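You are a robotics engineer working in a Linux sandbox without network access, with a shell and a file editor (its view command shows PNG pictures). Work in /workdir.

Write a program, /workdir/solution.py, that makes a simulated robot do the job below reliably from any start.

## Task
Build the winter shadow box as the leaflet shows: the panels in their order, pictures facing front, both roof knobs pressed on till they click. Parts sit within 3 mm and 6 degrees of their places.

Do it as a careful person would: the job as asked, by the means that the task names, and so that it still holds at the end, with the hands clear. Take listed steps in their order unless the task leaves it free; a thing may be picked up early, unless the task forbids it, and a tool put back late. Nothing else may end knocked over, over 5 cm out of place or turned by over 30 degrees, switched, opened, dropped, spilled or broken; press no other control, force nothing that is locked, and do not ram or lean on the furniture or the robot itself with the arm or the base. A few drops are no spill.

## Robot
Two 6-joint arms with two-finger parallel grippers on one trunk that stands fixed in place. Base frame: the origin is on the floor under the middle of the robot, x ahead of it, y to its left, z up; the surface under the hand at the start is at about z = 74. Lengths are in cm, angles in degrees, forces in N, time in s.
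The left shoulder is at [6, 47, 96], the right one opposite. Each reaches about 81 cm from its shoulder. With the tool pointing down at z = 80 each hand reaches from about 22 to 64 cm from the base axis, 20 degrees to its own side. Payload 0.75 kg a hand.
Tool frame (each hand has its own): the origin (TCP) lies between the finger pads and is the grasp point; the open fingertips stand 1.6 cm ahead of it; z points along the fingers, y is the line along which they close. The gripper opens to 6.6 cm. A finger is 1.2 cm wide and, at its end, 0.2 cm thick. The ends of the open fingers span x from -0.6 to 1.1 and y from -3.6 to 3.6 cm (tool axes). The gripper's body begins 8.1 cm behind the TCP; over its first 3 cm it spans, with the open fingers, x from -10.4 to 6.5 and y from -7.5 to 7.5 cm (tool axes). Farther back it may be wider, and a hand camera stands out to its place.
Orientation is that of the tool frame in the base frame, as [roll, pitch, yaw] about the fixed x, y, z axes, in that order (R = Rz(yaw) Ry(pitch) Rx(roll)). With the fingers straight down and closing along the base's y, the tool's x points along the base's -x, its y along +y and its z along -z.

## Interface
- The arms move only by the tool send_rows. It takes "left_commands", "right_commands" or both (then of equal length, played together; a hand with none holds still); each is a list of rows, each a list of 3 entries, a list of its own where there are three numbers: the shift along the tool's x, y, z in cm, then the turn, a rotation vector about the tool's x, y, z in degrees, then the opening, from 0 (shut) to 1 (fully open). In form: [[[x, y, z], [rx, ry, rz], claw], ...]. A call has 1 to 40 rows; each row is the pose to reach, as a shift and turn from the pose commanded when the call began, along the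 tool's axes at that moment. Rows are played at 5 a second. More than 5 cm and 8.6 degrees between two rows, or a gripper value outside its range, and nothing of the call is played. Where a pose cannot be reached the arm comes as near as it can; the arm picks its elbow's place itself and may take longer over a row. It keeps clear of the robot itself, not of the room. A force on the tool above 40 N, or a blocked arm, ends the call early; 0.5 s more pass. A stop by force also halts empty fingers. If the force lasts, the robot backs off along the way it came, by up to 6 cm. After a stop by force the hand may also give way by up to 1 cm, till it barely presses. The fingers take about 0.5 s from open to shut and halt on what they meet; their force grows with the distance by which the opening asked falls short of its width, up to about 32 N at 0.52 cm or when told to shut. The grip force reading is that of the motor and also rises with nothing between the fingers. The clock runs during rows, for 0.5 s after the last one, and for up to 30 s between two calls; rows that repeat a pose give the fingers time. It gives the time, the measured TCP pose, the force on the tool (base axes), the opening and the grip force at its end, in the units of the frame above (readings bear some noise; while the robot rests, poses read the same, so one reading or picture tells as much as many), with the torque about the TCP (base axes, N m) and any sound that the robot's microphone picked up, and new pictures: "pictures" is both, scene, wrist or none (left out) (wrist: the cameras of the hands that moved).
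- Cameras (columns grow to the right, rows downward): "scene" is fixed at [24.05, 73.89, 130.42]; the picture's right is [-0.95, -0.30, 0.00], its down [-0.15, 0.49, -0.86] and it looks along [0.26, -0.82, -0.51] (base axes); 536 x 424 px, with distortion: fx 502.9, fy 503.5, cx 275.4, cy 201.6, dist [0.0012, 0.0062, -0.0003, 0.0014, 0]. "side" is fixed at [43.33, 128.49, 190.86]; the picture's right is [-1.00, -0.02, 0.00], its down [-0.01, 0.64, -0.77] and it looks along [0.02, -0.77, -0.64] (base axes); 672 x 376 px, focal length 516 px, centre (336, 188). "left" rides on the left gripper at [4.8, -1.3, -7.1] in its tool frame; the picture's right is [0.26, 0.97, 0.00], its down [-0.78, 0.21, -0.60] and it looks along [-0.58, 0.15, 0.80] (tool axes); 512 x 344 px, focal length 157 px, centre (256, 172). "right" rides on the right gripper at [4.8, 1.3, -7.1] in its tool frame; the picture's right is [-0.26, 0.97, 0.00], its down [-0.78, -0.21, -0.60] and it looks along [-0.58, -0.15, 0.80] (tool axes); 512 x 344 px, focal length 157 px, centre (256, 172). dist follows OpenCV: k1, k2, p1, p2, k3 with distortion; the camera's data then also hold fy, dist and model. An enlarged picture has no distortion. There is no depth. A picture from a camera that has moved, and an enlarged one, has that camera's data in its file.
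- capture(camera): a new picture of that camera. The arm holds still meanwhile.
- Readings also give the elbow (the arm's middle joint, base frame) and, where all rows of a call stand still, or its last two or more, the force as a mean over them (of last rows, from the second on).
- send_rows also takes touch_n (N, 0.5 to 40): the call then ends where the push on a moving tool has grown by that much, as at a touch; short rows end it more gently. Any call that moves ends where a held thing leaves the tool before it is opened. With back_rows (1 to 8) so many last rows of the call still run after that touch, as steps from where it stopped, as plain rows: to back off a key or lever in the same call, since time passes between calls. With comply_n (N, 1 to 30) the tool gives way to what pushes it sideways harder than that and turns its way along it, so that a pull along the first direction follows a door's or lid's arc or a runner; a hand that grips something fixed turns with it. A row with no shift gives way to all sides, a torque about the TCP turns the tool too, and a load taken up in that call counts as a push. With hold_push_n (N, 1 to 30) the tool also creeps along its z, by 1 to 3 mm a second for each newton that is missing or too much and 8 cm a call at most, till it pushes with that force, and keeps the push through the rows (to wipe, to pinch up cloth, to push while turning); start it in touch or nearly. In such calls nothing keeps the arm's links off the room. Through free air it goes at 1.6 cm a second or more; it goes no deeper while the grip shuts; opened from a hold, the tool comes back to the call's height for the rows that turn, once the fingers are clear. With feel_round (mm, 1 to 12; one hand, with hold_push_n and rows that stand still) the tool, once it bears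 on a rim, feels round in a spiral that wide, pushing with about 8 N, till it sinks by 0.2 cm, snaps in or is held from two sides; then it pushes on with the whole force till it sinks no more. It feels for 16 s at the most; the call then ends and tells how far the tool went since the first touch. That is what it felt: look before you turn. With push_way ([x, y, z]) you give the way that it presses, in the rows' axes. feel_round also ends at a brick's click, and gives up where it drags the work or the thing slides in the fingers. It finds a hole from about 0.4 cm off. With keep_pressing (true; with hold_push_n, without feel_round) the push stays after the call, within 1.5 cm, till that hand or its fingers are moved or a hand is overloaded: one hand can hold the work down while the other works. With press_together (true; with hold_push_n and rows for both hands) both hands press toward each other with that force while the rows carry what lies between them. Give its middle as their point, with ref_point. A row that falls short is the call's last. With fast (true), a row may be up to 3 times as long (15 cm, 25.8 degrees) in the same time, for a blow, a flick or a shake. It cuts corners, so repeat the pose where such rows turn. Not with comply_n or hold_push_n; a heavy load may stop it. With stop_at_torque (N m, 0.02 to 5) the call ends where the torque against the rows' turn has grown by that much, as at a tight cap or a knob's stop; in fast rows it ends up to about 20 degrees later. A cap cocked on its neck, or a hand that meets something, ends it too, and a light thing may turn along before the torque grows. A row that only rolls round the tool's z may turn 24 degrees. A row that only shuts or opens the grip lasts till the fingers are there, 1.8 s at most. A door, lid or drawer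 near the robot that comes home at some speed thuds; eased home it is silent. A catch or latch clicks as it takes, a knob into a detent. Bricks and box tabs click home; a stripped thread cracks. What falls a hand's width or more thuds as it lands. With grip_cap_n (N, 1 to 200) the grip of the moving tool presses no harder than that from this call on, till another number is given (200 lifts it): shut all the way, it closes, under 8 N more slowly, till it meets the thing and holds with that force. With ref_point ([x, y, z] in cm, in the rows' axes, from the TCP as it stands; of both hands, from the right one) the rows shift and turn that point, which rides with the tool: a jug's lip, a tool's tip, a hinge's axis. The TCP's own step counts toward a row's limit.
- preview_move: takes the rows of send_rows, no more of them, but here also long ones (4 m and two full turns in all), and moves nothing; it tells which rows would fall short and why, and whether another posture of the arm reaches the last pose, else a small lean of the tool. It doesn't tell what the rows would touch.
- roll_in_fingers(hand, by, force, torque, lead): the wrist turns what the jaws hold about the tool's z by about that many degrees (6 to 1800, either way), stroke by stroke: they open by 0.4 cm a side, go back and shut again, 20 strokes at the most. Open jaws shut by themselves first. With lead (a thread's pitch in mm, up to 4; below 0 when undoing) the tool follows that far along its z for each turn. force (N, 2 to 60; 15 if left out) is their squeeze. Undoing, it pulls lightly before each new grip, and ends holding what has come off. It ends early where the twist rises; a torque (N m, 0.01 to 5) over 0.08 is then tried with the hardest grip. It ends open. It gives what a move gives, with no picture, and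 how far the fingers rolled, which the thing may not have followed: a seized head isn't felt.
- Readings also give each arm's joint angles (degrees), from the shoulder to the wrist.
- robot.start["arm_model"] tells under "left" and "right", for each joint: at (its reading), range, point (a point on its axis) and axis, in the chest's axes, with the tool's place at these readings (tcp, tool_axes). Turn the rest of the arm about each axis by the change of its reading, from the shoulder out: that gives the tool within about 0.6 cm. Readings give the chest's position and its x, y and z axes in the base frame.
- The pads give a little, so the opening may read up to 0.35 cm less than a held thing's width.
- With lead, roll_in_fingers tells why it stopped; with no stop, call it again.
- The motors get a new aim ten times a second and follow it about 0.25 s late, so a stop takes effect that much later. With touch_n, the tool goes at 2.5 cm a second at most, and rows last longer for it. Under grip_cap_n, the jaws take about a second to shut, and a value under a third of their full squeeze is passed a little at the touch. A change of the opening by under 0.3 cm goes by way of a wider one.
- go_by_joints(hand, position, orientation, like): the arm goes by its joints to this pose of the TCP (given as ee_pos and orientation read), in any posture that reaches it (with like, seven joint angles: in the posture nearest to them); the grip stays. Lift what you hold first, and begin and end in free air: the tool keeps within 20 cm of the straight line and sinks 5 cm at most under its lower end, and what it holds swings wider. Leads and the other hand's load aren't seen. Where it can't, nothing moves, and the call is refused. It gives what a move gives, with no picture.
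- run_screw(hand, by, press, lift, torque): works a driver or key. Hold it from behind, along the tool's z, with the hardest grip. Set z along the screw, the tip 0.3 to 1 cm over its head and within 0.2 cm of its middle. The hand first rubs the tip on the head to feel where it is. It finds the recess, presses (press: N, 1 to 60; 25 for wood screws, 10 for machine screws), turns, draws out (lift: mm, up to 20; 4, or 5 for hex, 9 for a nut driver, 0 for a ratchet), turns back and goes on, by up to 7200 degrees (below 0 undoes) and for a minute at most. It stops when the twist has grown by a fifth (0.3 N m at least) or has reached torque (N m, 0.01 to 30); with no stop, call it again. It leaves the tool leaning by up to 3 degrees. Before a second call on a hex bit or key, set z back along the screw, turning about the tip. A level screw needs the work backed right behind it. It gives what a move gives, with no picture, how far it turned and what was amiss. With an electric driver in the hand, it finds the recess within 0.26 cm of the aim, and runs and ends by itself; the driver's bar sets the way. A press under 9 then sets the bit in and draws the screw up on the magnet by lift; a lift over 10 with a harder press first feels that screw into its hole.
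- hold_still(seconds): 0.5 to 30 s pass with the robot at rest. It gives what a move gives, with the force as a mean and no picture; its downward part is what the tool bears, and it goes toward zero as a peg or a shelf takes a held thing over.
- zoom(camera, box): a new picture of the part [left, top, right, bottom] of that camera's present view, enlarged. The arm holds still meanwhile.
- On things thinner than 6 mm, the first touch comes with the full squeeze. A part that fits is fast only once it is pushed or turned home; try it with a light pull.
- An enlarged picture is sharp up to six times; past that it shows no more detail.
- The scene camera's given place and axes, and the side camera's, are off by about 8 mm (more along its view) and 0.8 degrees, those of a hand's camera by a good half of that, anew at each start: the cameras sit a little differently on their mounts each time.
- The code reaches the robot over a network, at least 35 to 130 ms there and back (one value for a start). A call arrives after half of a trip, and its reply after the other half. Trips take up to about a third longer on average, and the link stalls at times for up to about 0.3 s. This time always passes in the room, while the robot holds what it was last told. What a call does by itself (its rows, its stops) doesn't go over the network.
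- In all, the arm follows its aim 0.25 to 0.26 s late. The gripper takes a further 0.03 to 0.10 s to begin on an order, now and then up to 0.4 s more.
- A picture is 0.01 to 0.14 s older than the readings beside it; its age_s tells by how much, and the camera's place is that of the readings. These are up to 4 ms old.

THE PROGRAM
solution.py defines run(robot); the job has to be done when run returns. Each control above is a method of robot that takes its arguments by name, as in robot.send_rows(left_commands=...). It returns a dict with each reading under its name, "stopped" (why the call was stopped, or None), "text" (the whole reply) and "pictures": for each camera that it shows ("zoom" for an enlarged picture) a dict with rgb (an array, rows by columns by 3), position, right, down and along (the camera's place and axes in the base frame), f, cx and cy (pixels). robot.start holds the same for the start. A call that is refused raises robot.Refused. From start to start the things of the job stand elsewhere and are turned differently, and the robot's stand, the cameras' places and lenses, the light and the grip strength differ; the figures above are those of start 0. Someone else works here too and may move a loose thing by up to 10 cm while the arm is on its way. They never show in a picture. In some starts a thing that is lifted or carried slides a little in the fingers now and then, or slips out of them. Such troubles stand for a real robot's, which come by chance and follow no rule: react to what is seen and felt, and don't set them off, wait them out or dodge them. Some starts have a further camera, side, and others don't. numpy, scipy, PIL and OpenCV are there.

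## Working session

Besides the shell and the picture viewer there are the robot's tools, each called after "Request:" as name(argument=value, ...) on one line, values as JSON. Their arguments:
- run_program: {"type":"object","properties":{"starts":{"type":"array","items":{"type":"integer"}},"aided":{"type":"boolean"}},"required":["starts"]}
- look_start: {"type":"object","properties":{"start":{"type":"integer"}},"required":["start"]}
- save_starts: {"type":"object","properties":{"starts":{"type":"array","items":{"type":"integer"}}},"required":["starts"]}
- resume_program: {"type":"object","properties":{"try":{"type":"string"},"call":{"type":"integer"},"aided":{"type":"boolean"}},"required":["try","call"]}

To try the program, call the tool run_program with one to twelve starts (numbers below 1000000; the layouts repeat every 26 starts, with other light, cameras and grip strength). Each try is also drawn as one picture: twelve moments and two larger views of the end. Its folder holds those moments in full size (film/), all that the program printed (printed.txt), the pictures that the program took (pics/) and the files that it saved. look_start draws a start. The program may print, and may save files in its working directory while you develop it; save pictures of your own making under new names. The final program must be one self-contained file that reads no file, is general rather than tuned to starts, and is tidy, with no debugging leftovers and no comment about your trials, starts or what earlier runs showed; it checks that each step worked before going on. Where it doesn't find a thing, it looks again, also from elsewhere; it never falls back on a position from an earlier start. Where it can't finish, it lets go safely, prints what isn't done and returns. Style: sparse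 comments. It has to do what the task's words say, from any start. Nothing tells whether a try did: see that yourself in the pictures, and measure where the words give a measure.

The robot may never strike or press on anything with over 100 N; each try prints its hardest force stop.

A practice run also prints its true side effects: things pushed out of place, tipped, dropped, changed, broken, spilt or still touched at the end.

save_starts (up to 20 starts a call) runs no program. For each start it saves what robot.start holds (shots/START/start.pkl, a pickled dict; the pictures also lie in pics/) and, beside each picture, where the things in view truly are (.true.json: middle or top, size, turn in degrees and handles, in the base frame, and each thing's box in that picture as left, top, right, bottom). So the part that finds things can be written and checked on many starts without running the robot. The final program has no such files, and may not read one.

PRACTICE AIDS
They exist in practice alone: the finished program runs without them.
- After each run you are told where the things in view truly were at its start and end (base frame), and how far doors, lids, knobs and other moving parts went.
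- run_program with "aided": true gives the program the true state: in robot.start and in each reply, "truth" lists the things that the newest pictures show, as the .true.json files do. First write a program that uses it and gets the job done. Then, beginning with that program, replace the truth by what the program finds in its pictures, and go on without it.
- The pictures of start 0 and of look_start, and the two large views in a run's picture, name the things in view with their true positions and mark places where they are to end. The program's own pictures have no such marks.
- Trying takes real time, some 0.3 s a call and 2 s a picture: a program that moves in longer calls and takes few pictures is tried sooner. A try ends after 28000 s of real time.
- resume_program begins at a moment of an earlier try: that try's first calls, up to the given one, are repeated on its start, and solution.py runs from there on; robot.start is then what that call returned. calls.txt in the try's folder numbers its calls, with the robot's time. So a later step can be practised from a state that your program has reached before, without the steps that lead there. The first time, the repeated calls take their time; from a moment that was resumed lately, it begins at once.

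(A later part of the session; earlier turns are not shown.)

View /workdir/runs/031_start404/film.png

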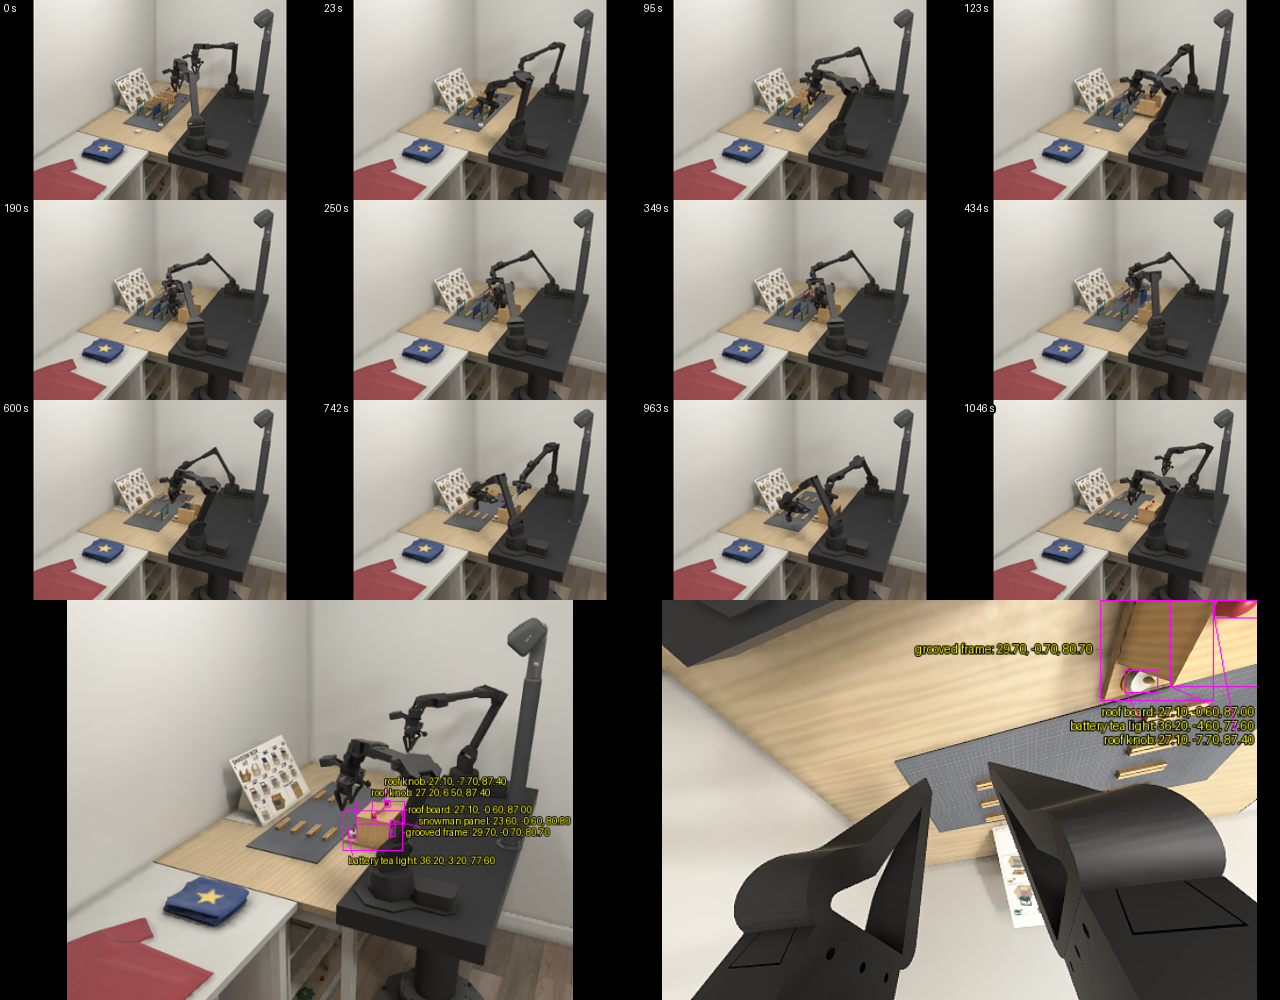

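View /workdir/runs/031_start411/film.png

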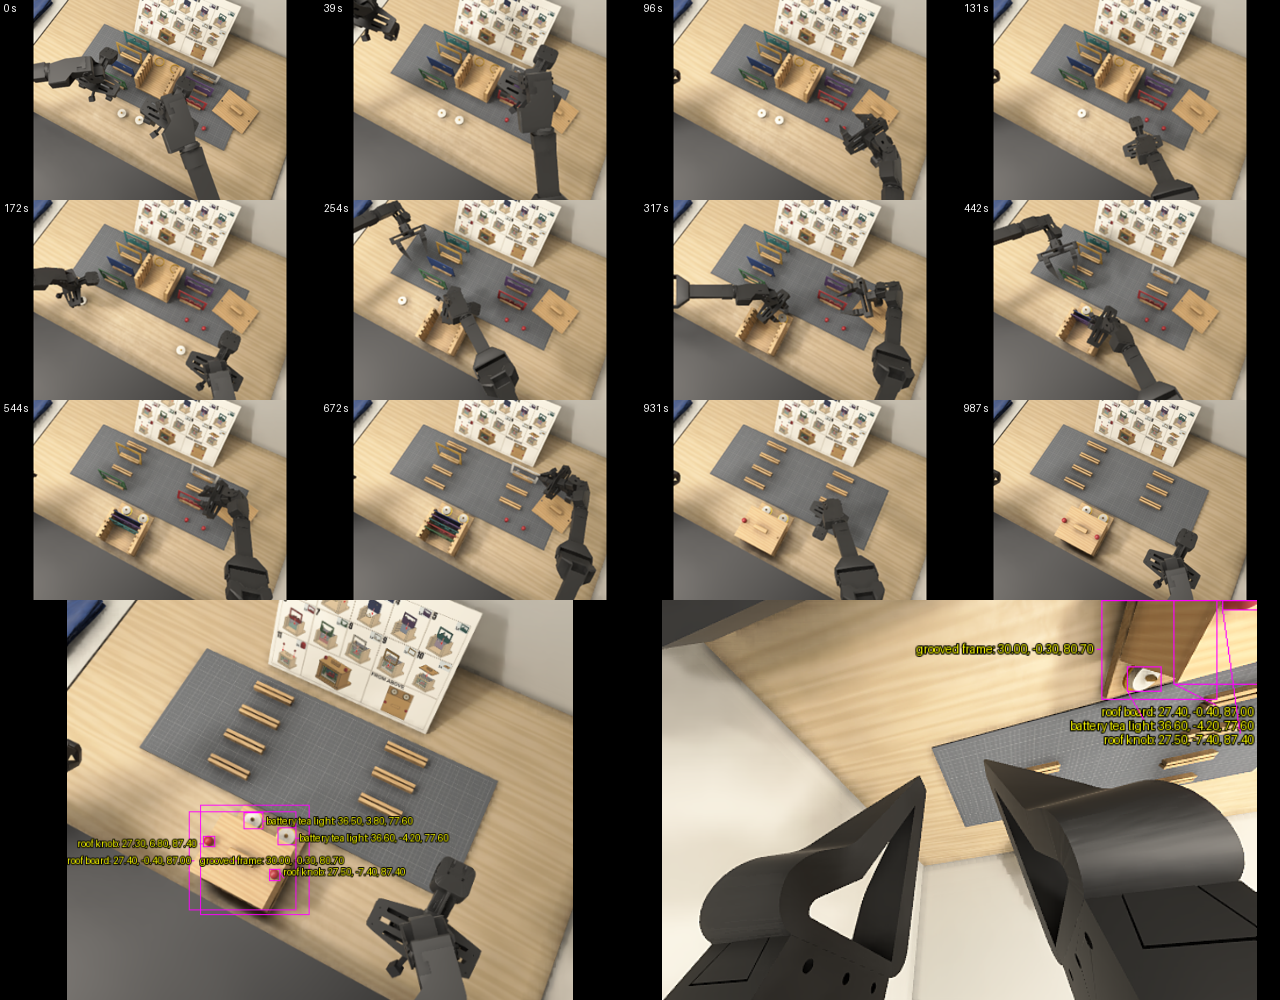

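Request:
run_program(starts=[412,413,414,415,416,417,418,419,420,421,422,423])

```text
start 412: the program ran to its end; ended at 971 s after 500 calls; force stops 0; side effects: none; picture: runs/032_start412/film.png
truly, at the start (base frame, cm): grooved frame middle [37.6, -5.9, 81.1], turned 1.0 degrees; arch panel middle [59.7, 15.2, 79.6], turned -90.0 degrees; snowman panel middle [66.3, -19.2, 79.6], turned -90.0 degrees; fir panel middle [45.5, 15.2, 79.6], turned -90.0 degrees; cottage panel middle [52.5, -19.2, 79.6], turned -90.0 degrees; tower panel middle [66.5, 15.2, 79.6], turned -90.0 degrees; mountain panel middle [59.5, -19.2, 79.6], turned -90.0 degrees; sky panel middle [52.3, 15.2, 79.6], turned -90.0 degrees; roof board middle [63.6, -41.8, 75.7], turned -166.0 degrees; battery tea light middle [44.3, 28.6, 76.4], turned -42.0 degrees; battery tea light middle [65.3, 34.6, 76.4], turned -171.0 degrees; roof knob middle [45.0, -21.0, 75.6], turned 90.0 degrees; roof knob middle [45.0, -29.0, 75.6], turned 90.0 degrees; slotted kit board middle [55.5, -2.0, 75.1], turned -90.0 degrees
truly, at the end (base frame, cm): grooved frame middle [30.4, -0.6, 80.7], turned -92.0 degrees; arch panel middle [22.4, -0.4, 80.8], turned -92.0 degrees; snowman panel middle [24.2, -0.5, 80.8], turned -92.0 degrees; fir panel middle [26.0, -0.5, 80.8], turned -92.0 degrees; cottage panel middle [27.8, -0.5, 80.8], turned -92.0 degrees; tower panel middle [29.6, -0.6, 80.8], turned -92.0 degrees; mountain panel middle [31.4, -0.7, 80.8], turned -92.0 degrees; sky panel middle [33.2, -0.7, 80.8], turned -92.0 degrees; roof board middle [27.8, -0.6, 87.0], turned -92.0 degrees; battery tea light middle [37.1, 3.1, 77.6], turned -72.0 degrees; battery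 tea light middle [36.8, -4.9, 77.6], turned 83.0 degrees; roof knob middle [28.1, 6.5, 87.4], turned -16.0 degrees; roof knob middle [27.6, -7.6, 87.4], turned -32.0 degrees
The shadow box is built.

start 413: the program ran to its end; ended at 995 s after 521 calls; force stops 0; side effects: none; picture: runs/032_start413/film.png
truly, at the start (base frame, cm): grooved frame middle [39.2, -6.7, 81.1], turned 94.0 degrees; arch panel middle [64.0, 12.8, 79.6], turned -89.0 degrees; snowman panel middle [71.3, -21.5, 79.6], turned -89.0 degrees; fir panel middle [49.8, 12.5, 79.6], turned -89.0 degrees; cottage panel middle [57.5, -21.8, 79.6], turned -89.0 degrees; tower panel middle [70.8, 12.9, 79.6], turned -89.0 degrees; mountain panel middle [64.5, -21.6, 79.6], turned -89.0 degrees; sky panel middle [56.6, 12.6, 79.6], turned -89.0 degrees; roof board middle [57.2, -43.5, 75.7], turned 159.0 degrees; battery tea light middle [52.0, 30.5, 76.4], turned 4.0 degrees; battery tea light middle [71.9, 29.5, 76.4], turned -24.0 degrees; roof knob middle [51.0, -22.5, 75.6], turned 178.0 degrees; roof knob middle [50.2, -31.7, 75.6], turned 91.0 degrees; folded blue t-shirt middle [64.7, 70.0, 77.1], turned -89.0 degrees; folded blue t-shirt middle [65.7, 70.4, 75.0], turned -91.0 degrees; slotted kit board middle [60.2, -4.5, 75.1], turned -89.0 degrees
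truly, at the end (base frame, cm): grooved frame middle [30.9, 0.2, 80.7], turned -90.0 degrees; arch panel middle [22.9, 0.3, 80.8], turned -90.0 degrees; snowman panel middle [24.7, 0.3, 80.8], turned -90.0 degrees; fir panel middle [26.5, 0.2, 80.8], turned -90.0 degrees; cottage panel middle [28.2, 0.2, 80.8], turned -90.0 degrees; tower panel middle [30.1, 0.3, 80.8], turned -90.0 degrees; mountain panel middle [31.9, 0.2, 80.8], turned -90.0 degrees; sky panel middle [33.7, 0.3, 80.8], turned -90.0 degrees; roof board middle [28.2, 0.2, 87.0], turned -91.0 degrees; battery tea light middle [37.4, 4.2, 77.6], turned -10.0 degrees; battery tea light middle [37.4, -3.9, 77.6], turned -142.0 degrees; roof knob middle [28.3, 7.4, 87.4], turned -17.0 degrees; roof knob middle [28.2, -6.8, 87.4], turned -29.0 degrees
The shadow box is built.

start 414: the program ran to its end; ended at 884 s after 473 calls; force stops 0; side effects: none; picture: runs/032_start414/film.png
truly, at the start (base frame, cm): grooved frame middle [37.7, -7.5, 81.1], turned -14.0 degrees; arch panel middle [59.8, 11.3, 79.6], turned -90.0 degrees; snowman panel middle [66.4, -23.1, 79.6], turned -90.0 degrees; fir panel middle [45.5, 11.2, 79.6], turned -90.0 degrees; cottage panel middle [52.6, -23.2, 79.6], turned -90.0 degrees; tower panel middle [66.5, 11.3, 79.6], turned -90.0 degrees; mountain panel middle [59.6, -23.1, 79.6], turned -90.0 degrees; sky panel middle [52.3, 11.2, 79.6], turned -90.0 degrees; roof board middle [62.6, -47.6, 75.6], turned -171.0 degrees; battery tea light middle [39.2, 15.6, 76.2], turned 109.0 degrees; battery tea light middle [58.3, 32.1, 76.4], turned 149.0 degrees; roof knob middle [45.1, -25.0, 75.6], turned 90.0 degrees; roof knob middle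 [45.1, -33.0, 75.6], turned 90.0 degrees; slotted kit board middle [55.6, -6.0, 75.1], turned -90.0 degrees
truly, at the end (base frame, cm): grooved frame middle [30.1, 0.3, 80.7], turned -90.0 degrees; arch panel middle [22.1, 0.2, 80.8], turned -90.0 degrees; snowman panel middle [23.9, 0.2, 80.8], turned -90.0 degrees; fir panel middle [25.6, 0.2, 80.8], turned -90.0 degrees; cottage panel middle [27.5, 0.3, 80.8], turned -90.0 degrees; tower panel middle [29.3, 0.3, 80.8], turned -90.0 degrees; mountain panel middle [31.1, 0.3, 80.8], turned -90.0 degrees; sky panel middle [32.8, 0.3, 80.8], turned -90.0 degrees; roof board middle [27.4, 0.2, 87.0], turned -90.0 degrees; battery tea light middle [36.5, 4.3, 77.6], turned 63.0 degrees; battery tea light middle [36.6, -3.7, 77.6], turned 44.0 degrees; roof knob middle [27.5, 7.4, 87.4], turned -16.0 degrees; roof knob middle [27.4, -6.8, 87.4], turned -31.0 degrees
The shadow box is built.

start 415: the program ran to its end; ended at 982 s after 532 calls; force stops 0; side effects: none; picture: runs/032_start415/film.png
truly, at the start (base frame, cm): grooved frame middle [47.8, -8.0, 81.3], turned 87.0 degrees; arch panel middle [59.9, 9.4, 79.6], turned -90.0 degrees; snowman panel middle [66.5, -25.0, 79.6], turned -90.0 degrees; fir panel middle [45.7, 9.4, 79.6], turned -90.0 degrees; cottage panel middle [52.7, -25.0, 79.6], turned -90.0 degrees; tower panel middle [66.7, 9.4, 79.6], turned -90.0 degrees; mountain panel middle [59.7, -25.0, 79.6], turned -90.0 degrees; sky panel middle [52.5, 9.4, 79.6], turned -90.0 degrees; roof board middle [69.9, -44.5, 75.7], turned 78.0 degrees; battery tea light middle [43.5, 25.9, 76.4], turned -114.0 degrees; battery tea light middle [57.7, 19.4, 76.4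], turned -173.0 degrees; roof knob middle [44.8, -28.2, 75.6], turned -105.0 degrees; roof knob middle [45.2, -34.8, 75.6], turned 90.0 degrees; slotted kit board middle [55.7, -7.8, 75.1], turned -90.0 degrees
truly, at the end (base frame, cm): grooved frame middle [30.4, -0.1, 80.7], turned -90.0 degrees; arch panel middle [22.4, 0.0, 80.8], turned -90.0 degrees; snowman panel middle [24.3, 0.0, 80.8], turned -90.0 degrees; fir panel middle [26.0, 0.0, 80.8], turned -90.0 degrees; cottage panel middle [27.8, -0.1, 80.8], turned -90.0 degrees; tower panel middle [29.6, -0.1, 80.8], turned -90.0 degrees; mountain panel middle [31.4, 0.0, 80.8], turned -90.0 degrees; sky panel middle [33.2, -0.2, 80.8], turned -90.0 degrees; roof board middle [27.8, -0.2, 87.0], turned 90.0 degrees; battery tea light middle [36.9, 3.9, 77.6], turned 53.0 degrees; battery tea light middle [36.9, -4.1, 77.6], turned 157.0 degrees; roof knob middle [27.8, 7.0, 87.4], turned 150.0 degrees; roof knob middle [27.8, -7.2, 87.4], turned -29.0 degrees
The shadow box is built.

start 416: the program ran to its end; ended at 897 s after 479 calls; force stops 0; side effects: none; picture: runs/032_start416/film.png
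truly, at the start (base frame, cm): grooved frame middle [57.1, -2.0, 81.3], turned -90.0 degrees; arch panel middle [59.7, 15.2, 79.6], turned -90.0 degrees; snowman panel middle [66.3, -19.2, 79.6], turned -90.0 degrees; fir panel middle [45.5, 15.2, 79.6], turned -90.0 degrees; cottage panel middle [52.5, -19.2, 79.6], turned -90.0 degrees; tower panel middle [66.5, 15.2, 79.6], turned -90.0 degrees; mountain panel middle [59.5, -19.2, 79.6], turned -90.0 degrees; sky panel middle [52.3, 15.2, 79.6], turned -90.0 degrees; roof board middle [51.7, -40.0, 75.7], turned 83.0 degrees; battery tea light middle [53.2, 33.1, 76.4], turned -91.0 degrees; battery tea light middle [29.7, 26.4, 75.8], turned -100.0 degrees; roof knob middle [45.0, -21.0, 75.6], turned 90.0 degrees; roof knob middle [45.0, -29.0, 75.6], turned 90.0 degrees; slotted kit board middle [55.5, -2.0, 75.1], turned -90.0 degrees
truly, at the end (base frame, cm): grooved frame middle [29.5, 0.2, 80.7], turned -90.0 degrees; arch panel middle [21.5, 0.3, 80.8], turned -90.0 degrees; snowman panel middle [23.3, 0.3, 80.8], turned -90.0 degrees; fir panel middle [25.1, 0.3, 80.8], turned -90.0 degrees; cottage panel middle [26.9, 0.3, 80.8], turned -90.0 degrees; tower panel middle [28.7, 0.3, 80.8], turned -90.0 degrees; mountain panel middle [30.5, 0.2, 80.8], turned -90.0 degrees; sky panel middle [32.3, 0.2, 80.8], turned -90.0 degrees; roof board middle [26.9, 0.2, 87.0], turned 90.0 degrees; battery tea light middle [36.0, 4.2, 77.6], turned -104.0 degrees; battery tea light middle [36.0, -3.7, 77.6], turned 110.0 degrees; roof knob middle [26.9, -6.8, 87.4], turned -29.0 degrees; roof knob middle [26.9, 7.4, 87.4], turned -16.0 degrees
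The shadow box is built.

start 417: the program ran to its end; ended at 905 s after 501 calls; force stops 0; side effects: none; picture: runs/032_start417/film.png
truly, at the start (base frame, cm): grooved frame middle [56.9, -2.4, 81.3], turned -90.0 degrees; arch panel middle [59.6, 14.8, 79.6], turned -90.0 degrees; snowman panel middle [66.0, -19.6, 79.6], turned -90.0 degrees; fir panel middle [45.4, 14.8, 79.6], turned -90.0 degrees; cottage panel middle [52.2, -19.6, 79.6], turned -90.0 degrees; tower panel middle [66.4, 14.8, 79.6], turned -90.0 degrees; mountain panel middle [59.2, -19.6, 79.6], turned -90.0 degrees; sky panel middle [52.2, 14.8, 79.6], turned -90.0 degrees; roof board middle [65.6, -42.6, 75.7], turned 162.0 degrees; battery tea light middle [35.6, -2.1, 75.8], turned -21.0 degrees; battery tea light middle [55.8, 31.0, 76.4], turned 60.0 degrees; roof knob middle [43.5, -20.4, 75.6], turned 167.0 degrees; roof knob middle [42.7, -29.1, 75.6], turned 43.0 degrees; slotted kit board middle [55.3, -2.4, 75.1], turned -90.0 degrees
truly, at the end (base frame, cm): grooved frame middle [29.7, 0.0, 80.7], turned -91.0 degrees; arch panel middle [21.7, 0.1, 80.8], turned -91.0 degrees; snowman panel middle [23.5, 0.1, 80.8], turned -91.0 degrees; fir panel middle [25.3, 0.0, 80.8], turned -91.0 degrees; cottage panel middle [27.1, 0.0, 80.8], turned -91.0 degrees; tower panel middle [28.9, -0.1, 80.8], turned -91.0 degrees; mountain panel middle [30.7, 0.0, 80.8], turned -91.0 degrees; sky panel middle [32.5, -0.2, 80.8], turned -91.0 degrees; roof board middle [27.0, -0.1, 87.0], turned -91.0 degrees; battery tea light middle [36.2, -4.1, 77.6], turned -97.0 degrees; battery tea light middle [36.3, 3.8, 77.6], turned 13.0 degrees; roof knob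 middle [27.2, 7.1, 87.4], turned 62.0 degrees; roof knob middle [27.0, -7.1, 87.4], turned -78.0 degrees
The shadow box is built.

start 418: the program ran to its end; ended at 870 s after 476 calls; force stops 0; side effects: none; picture: runs/032_start418/film.png
truly, at the start (base frame, cm): grooved frame middle [57.1, -2.0, 81.3], turned -90.0 degrees; arch panel middle [59.7, 15.2, 79.6], turned -90.0 degrees; snowman panel middle [66.3, -19.2, 79.6], turned -90.0 degrees; fir panel middle [45.5, 15.2, 79.6], turned -90.0 degrees; cottage panel middle [52.5, -19.2, 79.6], turned -90.0 degrees; tower panel middle [66.5, 15.2, 79.6], turned -90.0 degrees; mountain panel middle [59.5, -19.2, 79.6], turned -90.0 degrees; sky panel middle [52.3, 15.2, 79.6], turned -90.0 degrees; roof board middle [60.1, -39.7, 75.7], turned -178.0 degrees; battery tea light middle [53.8, 25.3, 76.4], turned -114.0 degrees; battery tea light middle [40.7, 22.9, 76.4], turned 102.0 degrees; roof knob middle [45.0, -21.0, 75.6], turned 90.0 degrees; roof knob middle [45.0, -29.0, 75.6], turned 90.0 degrees; slotted kit board middle [55.5, -2.0, 75.1], turned -90.0 degrees
truly, at the end (base frame, cm): grooved frame middle [29.7, 0.0, 80.7], turned -89.0 degrees; arch panel middle [21.8, -0.2, 80.8], turned -89.0 degrees; snowman panel middle [23.5, -0.1, 80.8], turned -89.0 degrees; fir panel middle [25.4, -0.1, 80.8], turned -89.0 degrees; cottage panel middle [27.2, 0.0, 80.8], turned -89.0 degrees; tower panel middle [29.0, 0.0, 80.8], turned -89.0 degrees; mountain panel middle [30.8, -0.1, 80.8], turned -89.0 degrees; sky panel middle [32.6, 0.1, 80.8], turned -89.0 degrees; roof board middle [27.1, -0.1, 87.0], turned -89.0 degrees; battery tea light middle [36.3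, -3.7, 77.6], turned -97.0 degrees; battery tea light middle [36.1, 4.1, 77.6], turned 88.0 degrees; roof knob middle [27.0, 7.1, 87.4], turned -29.0 degrees; roof knob middle [27.3, -7.1, 87.4], turned -30.0 degrees
The shadow box is built.

start 419: the program ran to its end; ended at 919 s after 487 calls; force stops 0; side effects: none; picture: runs/032_start419/film.png
truly, at the start (base frame, cm): grooved frame middle [56.8, -1.3, 81.3], turned -91.0 degrees; arch panel middle [59.7, 15.9, 79.6], turned -91.0 degrees; snowman panel middle [65.8, -18.6, 79.6], turned -91.0 degrees; fir panel middle [45.5, 16.1, 79.6], turned -91.0 degrees; cottage panel middle [52.0, -18.4, 79.6], turned -91.0 degrees; tower panel middle [66.5, 15.8, 79.6], turned -91.0 degrees; mountain panel middle [59.0, -18.5, 79.6], turned -91.0 degrees; sky panel middle [52.3, 16.0, 79.6], turned -91.0 degrees; roof board middle [61.9, -40.1, 75.7], turned -120.0 degrees; battery tea light middle [41.2, 35.5, 76.4], turned -139.0 degrees; battery tea light middle [53.1, 34.5, 76.4], turned -172.0 degrees; roof knob middle [44.5, -20.1, 75.6], turned 89.0 degrees; roof knob middle [43.4, -29.8, 75.6], turned 133.0 degrees; slotted kit board middle [55.2, -1.2, 75.1], turned -91.0 degrees
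truly, at the end (base frame, cm): grooved frame middle [29.9, -0.6, 80.7], turned -91.0 degrees; arch panel middle [21.9, -0.4, 80.8], turned -91.0 degrees; snowman panel middle [23.7, -0.5, 80.8], turned -91.0 degrees; fir panel middle [25.5, -0.6, 80.8], turned -91.0 degrees; cottage panel middle [27.3, -0.7, 80.8], turned -91.0 degrees; tower panel middle [29.1, -0.7, 80.8], turned -91.0 degrees; mountain panel middle [30.9, -0.7, 80.8], turned -91.0 degrees; sky panel middle [32.7, -0.7, 80.8], turned -91.0 degrees; roof board middle [27.3, -0.6, 87.0], turned -91.0 degrees; battery tea light middle [36.3, -4.7, 77.6], turned 83.0 degrees; battery tea light middle [36.4, 3.3, 77.6], turned 158.0 degrees; roof knob middle [27.4, 6.5, 87.4], turned -17.0 degrees; roof knob middle [27.2, -7.7, 87.4], turned 14.0 degrees
The shadow box is built.

start 420: the program ran to its end; ended at 872 s after 480 calls; force stops 0; side effects: none; picture: runs/032_start420/film.png
truly, at the start (base frame, cm): grooved frame middle [57.1, -2.0, 81.3], turned -90.0 degrees; arch panel middle [59.7, 15.2, 79.6], turned -90.0 degrees; snowman panel middle [66.3, -19.2, 79.6], turned -90.0 degrees; fir panel middle [45.5, 15.2, 79.6], turned -90.0 degrees; cottage panel middle [52.5, -19.2, 79.6], turned -90.0 degrees; tower panel middle [66.5, 15.2, 79.6], turned -90.0 degrees; mountain panel middle [59.5, -19.2, 79.6], turned -90.0 degrees; sky panel middle [52.3, 15.2, 79.6], turned -90.0 degrees; roof board middle [62.4, -42.8, 75.6], turned -114.0 degrees; battery tea light middle [54.1, 36.1, 76.4], turned -65.0 degrees; battery tea light middle [62.6, 26.5, 76.4], turned 148.0 degrees; roof knob middle [45.0, -21.0, 75.6], turned 90.0 degrees; roof knob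 middle [45.0, -29.0, 75.6], turned 90.0 degrees; slotted kit board middle [55.5, -2.0, 75.1], turned -90.0 degrees
truly, at the end (base frame, cm): grooved frame middle [30.3, 0.3, 80.7], turned -90.0 degrees; arch panel middle [22.3, 0.4, 80.8], turned -90.0 degrees; snowman panel middle [24.1, 0.3, 80.8], turned -91.0 degrees; fir panel middle [25.9, 0.4, 80.8], turned -91.0 degrees; cottage panel middle [27.7, 0.4, 80.8], turned -90.0 degrees; tower panel middle [29.4, 0.3, 80.8], turned -91.0 degrees; mountain panel middle [31.3, 0.4, 80.8], turned -91.0 degrees; sky panel middle [33.0, 0.3, 80.8], turned -91.0 degrees; roof board middle [27.7, 0.4, 87.0], turned -91.0 degrees; battery tea light middle [36.7, -3.7, 77.6], turned 177.0 degrees; battery tea light middle [36.8, 4.2, 77.6], turned 12.0 degrees; roof knob middle [27.7, 7.5, 87.4], turned -35.0 degrees; roof knob middle [27.6, -6.7, 87.4], turned -11.0 degrees
The shadow box is built.

start 421: the program ran to its end; ended at 956 s after 507 calls; force stops 0; side effects: none; picture: runs/032_start421/film.png
truly, at the start (base frame, cm): grooved frame middle [49.8, -15.0, 81.3], turned 89.0 degrees; arch panel middle [59.8, 1.8, 79.6], turned -91.0 degrees; snowman panel middle [65.9, -32.7, 79.6], turned -91.0 degrees; fir panel middle [45.5, 2.0, 79.6], turned -91.0 degrees; cottage panel middle [52.1, -32.5, 79.6], turned -91.0 degrees; tower panel middle [66.5, 1.7, 79.6], turned -91.0 degrees; mountain panel middle [59.1, -32.6, 79.6], turned -91.0 degrees; sky panel middle [52.4, 1.9, 79.6], turned -91.0 degrees; roof board middle [55.9, -56.1, 75.6], turned 139.0 degrees; battery tea light middle [40.8, 17.8, 76.4], turned -60.0 degrees; battery tea light middle [68.6, -8.4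, 76.4], turned 16.0 degrees; roof knob middle [45.8, -35.7, 75.6], turned -2.0 degrees; roof knob middle [43.7, -43.0, 75.6], turned 57.0 degrees; folded blue t-shirt middle [59.7, 65.0, 77.1], turned -89.0 degrees; folded blue t-shirt middle [60.7, 65.4, 75.0], turned -91.0 degrees; slotted kit board middle [55.3, -15.4, 75.1], turned -91.0 degrees
truly, at the end (base frame, cm): grooved frame middle [29.7, -0.2, 80.7], turned -89.0 degrees; arch panel middle [21.7, -0.4, 80.8], turned -89.0 degrees; snowman panel middle [23.6, -0.2, 80.8], turned -89.0 degrees; fir panel middle [25.4, -0.2, 80.8], turned -89.0 degrees; cottage panel middle [27.2, -0.2, 80.8], turned -89.0 degrees; tower panel middle [29.0, -0.2, 80.8], turned -89.0 degrees; mountain panel middle [30.8, -0.1, 80.8], turned -89.0 degrees; sky panel middle [32.6, -0.2, 80.8], turned -89.0 degrees; roof board middle [27.2, -0.3, 87.0], turned 91.0 degrees; battery tea light middle [36.1, 3.9, 77.6], turned -74.0 degrees; battery tea light middle [36.4, -4.0, 77.6], turned -74.0 degrees; roof knob middle [27.3, -7.3, 87.4], turned -121.0 degrees; roof knob middle [27.0, 6.9, 87.4], turned -114.0 degrees; slotted kit board middle [55.3, -15.3, 75.1], turned -91.0 degrees
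The shadow box is built.

start 422: the program ran to its end; ended at 1020 s after 536 calls; force stops 2, the hardest at 40 N; side effects: none; picture: runs/032_start422/film.png
truly, at the start (base frame, cm): grooved frame middle [56.9, 1.3, 81.3], turned -88.0 degrees; arch panel middle [59.1, 18.6, 79.6], turned -88.0 degrees; snowman panel middle [66.6, -15.6, 79.6], turned -88.0 degrees; fir panel middle [44.9, 18.2, 79.6], turned -88.0 degrees; cottage panel middle [52.8, -16.0, 79.6], turned -88.0 degrees; tower panel middle [65.9, 18.8, 79.6], turned -88.0 degrees; mountain panel middle [59.8, -15.8, 79.6], turned -88.0 degrees; sky panel middle [51.7, 18.4, 79.6], turned -88.0 degrees; roof board middle [59.0, -33.7, 75.7], turned 23.0 degrees; battery tea light middle [40.8, -0.4, 76.4], turned 23.0 degrees; battery tea light middle [38.9, 23.8, 76.3], turned -95.0 degrees; roof knob middle [45.4, -18.0, 75.6], turned 92.0 degrees; roof knob middle [45.6, -26.0, 75.6], turned 92.0 degrees; slotted kit board middle [55.3, 1.3, 75.1], turned -88.0 degrees
truly, at the end (base frame, cm): grooved frame middle [30.4, -0.5, 80.7], turned -91.0 degrees; arch panel middle [22.4, -0.3, 80.8], turned -91.0 degrees; snowman panel middle [24.1, -0.5, 80.8], turned -91.0 degrees; fir panel middle [26.0, -0.4, 80.8], turned -91.0 degrees; cottage panel middle [27.8, -0.5, 80.8], turned -91.0 degrees; tower panel middle [29.6, -0.5, 80.8], turned -91.0 degrees; mountain panel middle [31.4, -0.6, 80.8], turned -91.0 degrees; sky panel middle [33.2, -0.6, 80.8], turned -91.0 degrees; roof board middle [27.7, -0.5, 87.0], turned 89.0 degrees; battery tea light middle [36.7, -4.5, 77.6], turned -82.0 degrees; battery tea light middle [36.9, 3.4, 77.6], turned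 -10.0 degrees; roof knob middle [27.7, -7.5, 87.4], turned -29.0 degrees; roof knob middle [27.9, 6.7, 87.4], turned -15.0 degrees
The shadow box is built.

start 423: the program ran to its end; ended at 874 s after 470 calls; force stops 0; side effects: none; picture: runs/032_start423/film.png
truly, at the start (base frame, cm): grooved frame middle [57.1, -2.0, 81.3], turned -90.0 degrees; arch panel middle [59.7, 15.2, 79.6], turned -90.0 degrees; snowman panel middle [66.3, -19.2, 79.6], turned -90.0 degrees; fir panel middle [45.5, 15.2, 79.6], turned -90.0 degrees; cottage panel middle [52.5, -19.2, 79.6], turned -90.0 degrees; tower panel middle [66.5, 15.2, 79.6], turned -90.0 degrees; mountain panel middle [59.5, -19.2, 79.6], turned -90.0 degrees; sky panel middle [52.3, 15.2, 79.6], turned -90.0 degrees; roof board middle [64.8, -36.5, 75.7], turned 176.0 degrees; battery tea light middle [40.8, 17.0, 76.4], turned 3.0 degrees; battery tea light middle [36.3, 24.1, 75.8], turned -132.0 degrees; roof knob middle [45.0, -21.0, 75.6], turned 90.0 degrees; roof knob middle [46.6, -29.0, 75.6], turned -30.0 degrees; slotted kit board middle [55.5, -2.0, 75.1], turned -90.0 degrees
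truly, at the end (base frame, cm): grooved frame middle [29.8, 0.2, 80.7], turned -89.0 degrees; arch panel middle [21.8, 0.1, 80.8], turned -89.0 degrees; snowman panel middle [23.6, 0.1, 80.8], turned -89.0 degrees; fir panel middle [25.4, 0.2, 80.8], turned -89.0 degrees; cottage panel middle [27.2, 0.2, 80.8], turned -89.0 degrees; tower panel middle [29.0, 0.2, 80.8], turned -89.0 degrees; mountain panel middle [30.8, 0.2, 80.8], turned -89.0 degrees; sky panel middle [32.6, 0.2, 80.8], turned -89.0 degrees; roof board middle [27.2, 0.1, 87.0], turned -89.0 degrees; battery tea light middle [36.2, 4.2, 77.6], turned -176.0 degrees; battery tea light middle [36.4, -3.7, 77.6], turned 93.0 degrees; roof knob middle [27.3, -6.9, 87.4], turned -30.0 degrees; roof knob middle [27.1, 7.3, 87.4], turned -135.0 degrees
The shadow box is built.
```

```bash
cd /workdir && cat > /tmp/measure.py <<'EOF'
import numpy as np
# frame(x,y,yaw); panels arch..sky (x,y,yaw); roof (x,y,yaw); lights; knobs
D={
412:[(30.4,-.6,-92),[(22.4,-.4,-92),(24.2,-.5,-92),(26.0,-.5,-92),(27.8,-.5,-92),(29.6,-.6,-92),(31.4,-.7,-92),(33.2,-.7,-92)],(27.8,-.6,-92),[(37.1,3.1),(36.8,-4.9)],[(28.1,6.5),(27.6,-7.6)]],
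413:[(30.9,.2,-90),[(22.9,.3,-90),(24.7,.3,-90),(26.5,.2,-90),(28.2,.2,-90),(30.1,.3,-90),(31.9,.2,-90),(33.7,.3,-90)],(28.2,.2,-91),[(37.4,4.2),(37.4,-3.9)],[(28.3,7.4),(28.2,-6.8)]],
414:[(30.1,.3,-90),[(22.1,.2,-90),(23.9,.2,-90),(25.6,.2,-90),(27.5,.3,-90),(29.3,.3,-90),(31.1,.3,-90),(32.8,.3,-90)],(27.4,.2,-90),[(36.5,4.3),(36.6,-3.7)],[(27.5,7.4),(27.4,-6.8)]],
415:[(30.4,-.1,-90),[(22.4,0,-90),(24.3,0,-90),(26.0,0,-90),(27.8,-.1,-90),(29.6,-.1,-90),(31.4,0,-90),(33.2,-.2,-90)],(27.8,-.2,90),[(36.9,3.9),(36.9,-4.1)],[(27.8,7.0),(27.8,-7.2)]],
416:[(29.5,.2,-90),[(21.5,.3,-90),(23.3,.3,-90),(25.1,.3,-90),(26.9,.3,-90),(28.7,.3,-90),(30.5,.2,-90),(32.3,.2,-90)],(26.9,.2,90),[(36.0,4.2),(36.0,-3.7)],[(26.9,-6.8),(26.9,7.4)]],
417:[(29.7,0,-91),[(21.7,.1,-91),(23.5,.1,-91),(25.3,0,-91),(27.1,0,-91),(28.9,-.1,-91),(30.7,0,-91),(32.5,-.2,-91)],(27.0,-.1,-91),[(36.2,-4.1),(36.3,3.8)],[(27.2,7.1),(27.0,-7.1)]],
418:[(29.7,0,-89),[(21.8,-.2,-89),(23.5,-.1,-89),(25.4,-.1,-89),(27.2,0,-89),(29.0,0,-89),(30.8,-.1,-89),(32.6,.1,-89)],(27.1,-.1,-89),[(36.3,-3.7),(36.1,4.1)],[(27.0,7.1),(27.3,-7.1)]],
419:[(29.9,-.6,-91),[(21.9,-.4,-91),(23.7,-.5,-91),(25.5,-.6,-91),(27.3,-.7,-91),(29.1,-.7,-91),(30.9,-.7,-91),(32.7,-.7,-91)],(27.3,-.6,-91),[(36.3,-4.7),(36.4,3.3)],[(27.4,6.5),(27.2,-7.7)]],
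420:[(30.3,.3,-90),[(22.3,.4,-90),(24.1,.3,-91),(25.9,.4,-91),(27.7,.4,-90),(29.4,.3,-91),(31.3,.4,-91),(33.0,.3,-91)],(27.7,.4,-91),[(36.7,-3.7),(36.8,4.2)],[(27.7,7.5),(27.6,-6.7)]],
421:[(29.7,-.2,-89),[(21.7,-.4,-89),(23.6,-.2,-89),(25.4,-.2,-89),(27.2,-.2,-89),(29.0,-.2,-89),(30.8,-.1,-89),(32.6,-.2,-89)],(27.2,-.3,91),[(36.1,3.9),(36.4,-4.0)],[(27.3,-7.3),(27.0,6.9)]],
422:[(30.4,-.5,-91),[(22.4,-.3,-91),(24.1,-.5,-91),(26.0,-.4,-91),(27.8,-.5,-91),(29.6,-.5,-91),(31.4,-.6,-91),(33.2,-.6,-91)],(27.7,-.5,89),[(36.7,-4.5),(36.9,3.4)],[(27.7,-7.5),(27.9,6.7)]],
423:[(29.8,.2,-89),[(21.8,.1,-89),(23.6,.1,-89),(25.4,.2,-89),(27.2,.2,-89),(29.0,.2,-89),(30.8,.2,-89),(32.6,.2,-89)],(27.2,.1,-89),[(36.2,4.2),(36.4,-3.7)],[(27.3,-6.9),(27.1,7.3)]],
}
for s,(f,P,r,L,K) in D.items():
    a=np.radians(f[2]+90); R=np.array([[np.cos(a),np.sin(a)],[-np.sin(a),np.cos(a)]])
    loc=lambda p:R@(np.array(p[:2])-f[:2])
    ep=max(np.linalg.norm(loc(p)-[-8+1.8*i,0]) for i,p in enumerate(P))
    er=np.linalg.norm(loc(r)-[-2.6,0])
    el=max(np.linalg.norm(loc(p)-[6.5,4*np.sign(loc(p)[1])]) for p in L)
    ek=max(np.linalg.norm(loc(p)-[-2.6,7.1*np.sign(loc(p)[1])]) for p in K)
    ang=max([abs(p[2]-f[2]) for p in P]+[abs((r[2]-f[2]+90)%180-90)])
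    print(s,'mm: panels %.1f roof %.1f lights %.1f knobs %.1f; deg %d'%(ep*10,er*10,el*10,ek*10,ang))
EOF
python3 /tmp/measure.py; cmp solution.py bak/final_031.py && echo unchanged; cat runs/032_start422/printed.txt; grep -n "open(\|import \|truth" solution.py | head -20
```

```text
412 mm: panels 1.2 roof 0.9 lights 1.0 knobs 1.0; deg 0
413 mm: panels 1.0 roof 1.0 lights 1.0 knobs 1.4; deg 1
414 mm: panels 1.4 roof 1.4 lights 1.0 knobs 1.0; deg 0
415 mm: panels 1.4 roof 1.0 lights 0.0 knobs 0.0; deg 0
416 mm: panels 1.0 roof 0.0 lights 1.0 knobs 1.0; deg 0
417 mm: panels 1.5 roof 1.8 lights 0.9 knobs 0.5; deg 0
418 mm: panels 1.5 roof 0.5 lights 1.9 knobs 0.9; deg 0
419 mm: panels 1.5 roof 0.5 lights 0.7 knobs 0.5; deg 0
420 mm: panels 1.0 roof 1.0 lights 1.0 knobs 1.4; deg 1
421 mm: panels 1.5 roof 1.1 lights 1.6 knobs 0.9; deg 0
422 mm: panels 1.5 roof 1.1 lights 1.7 knobs 0.6; deg 0
423 mm: panels 0.8 roof 0.5 lights 1.2 knobs 0.5; deg 0
unchanged
The shadow box is built.
7:import contextlib
8:import functools
9:import itertools
10:import math
12:import cv2
13:import numpy as np
14:from scipy import ndimage, optimize, spatial
15:from scipy.spatial.transform import Rotation
```

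View /workdir/runs/032_start422/film.png

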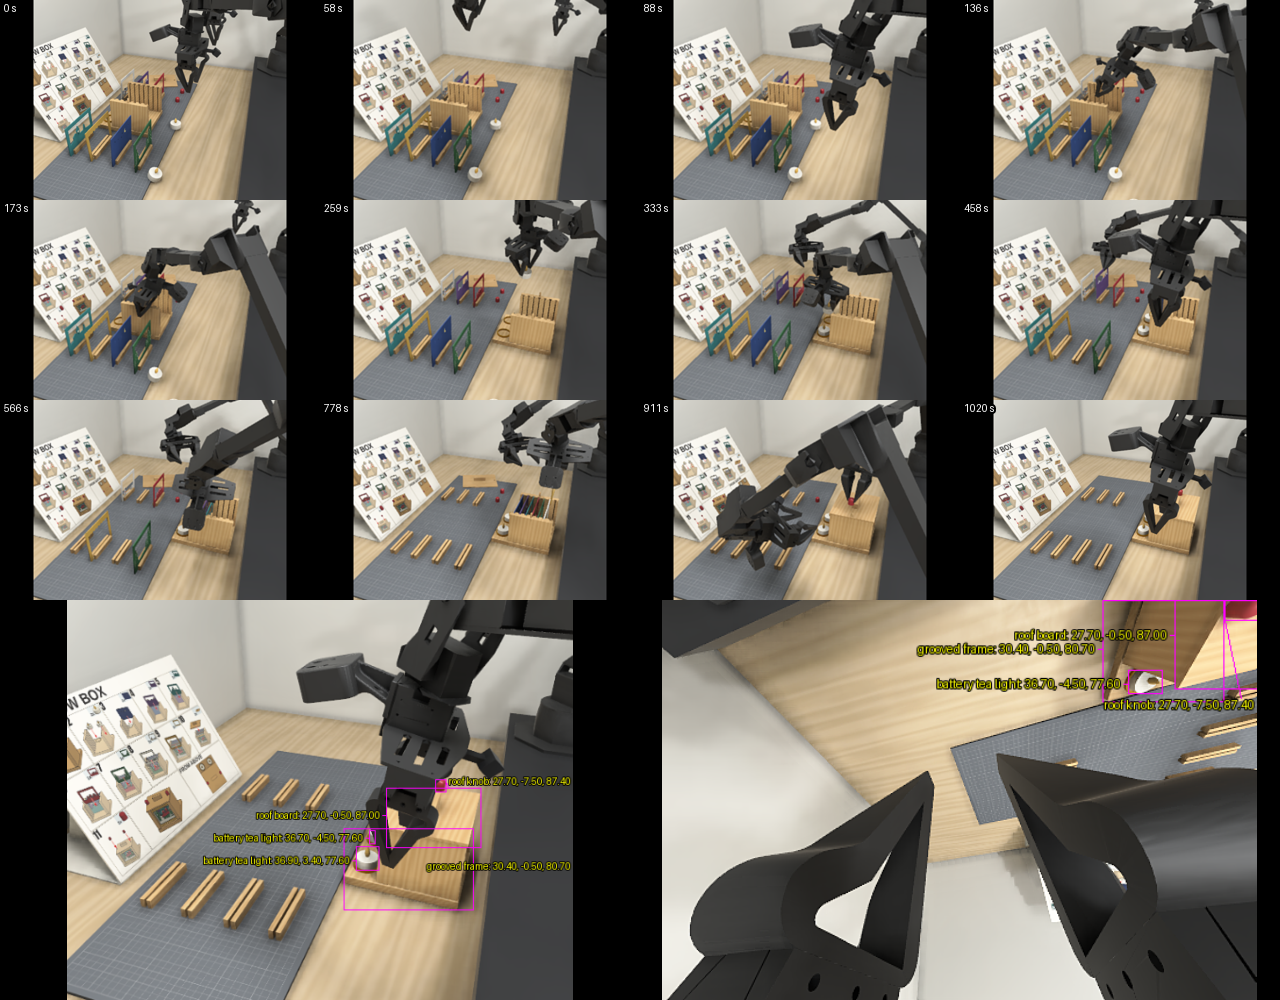

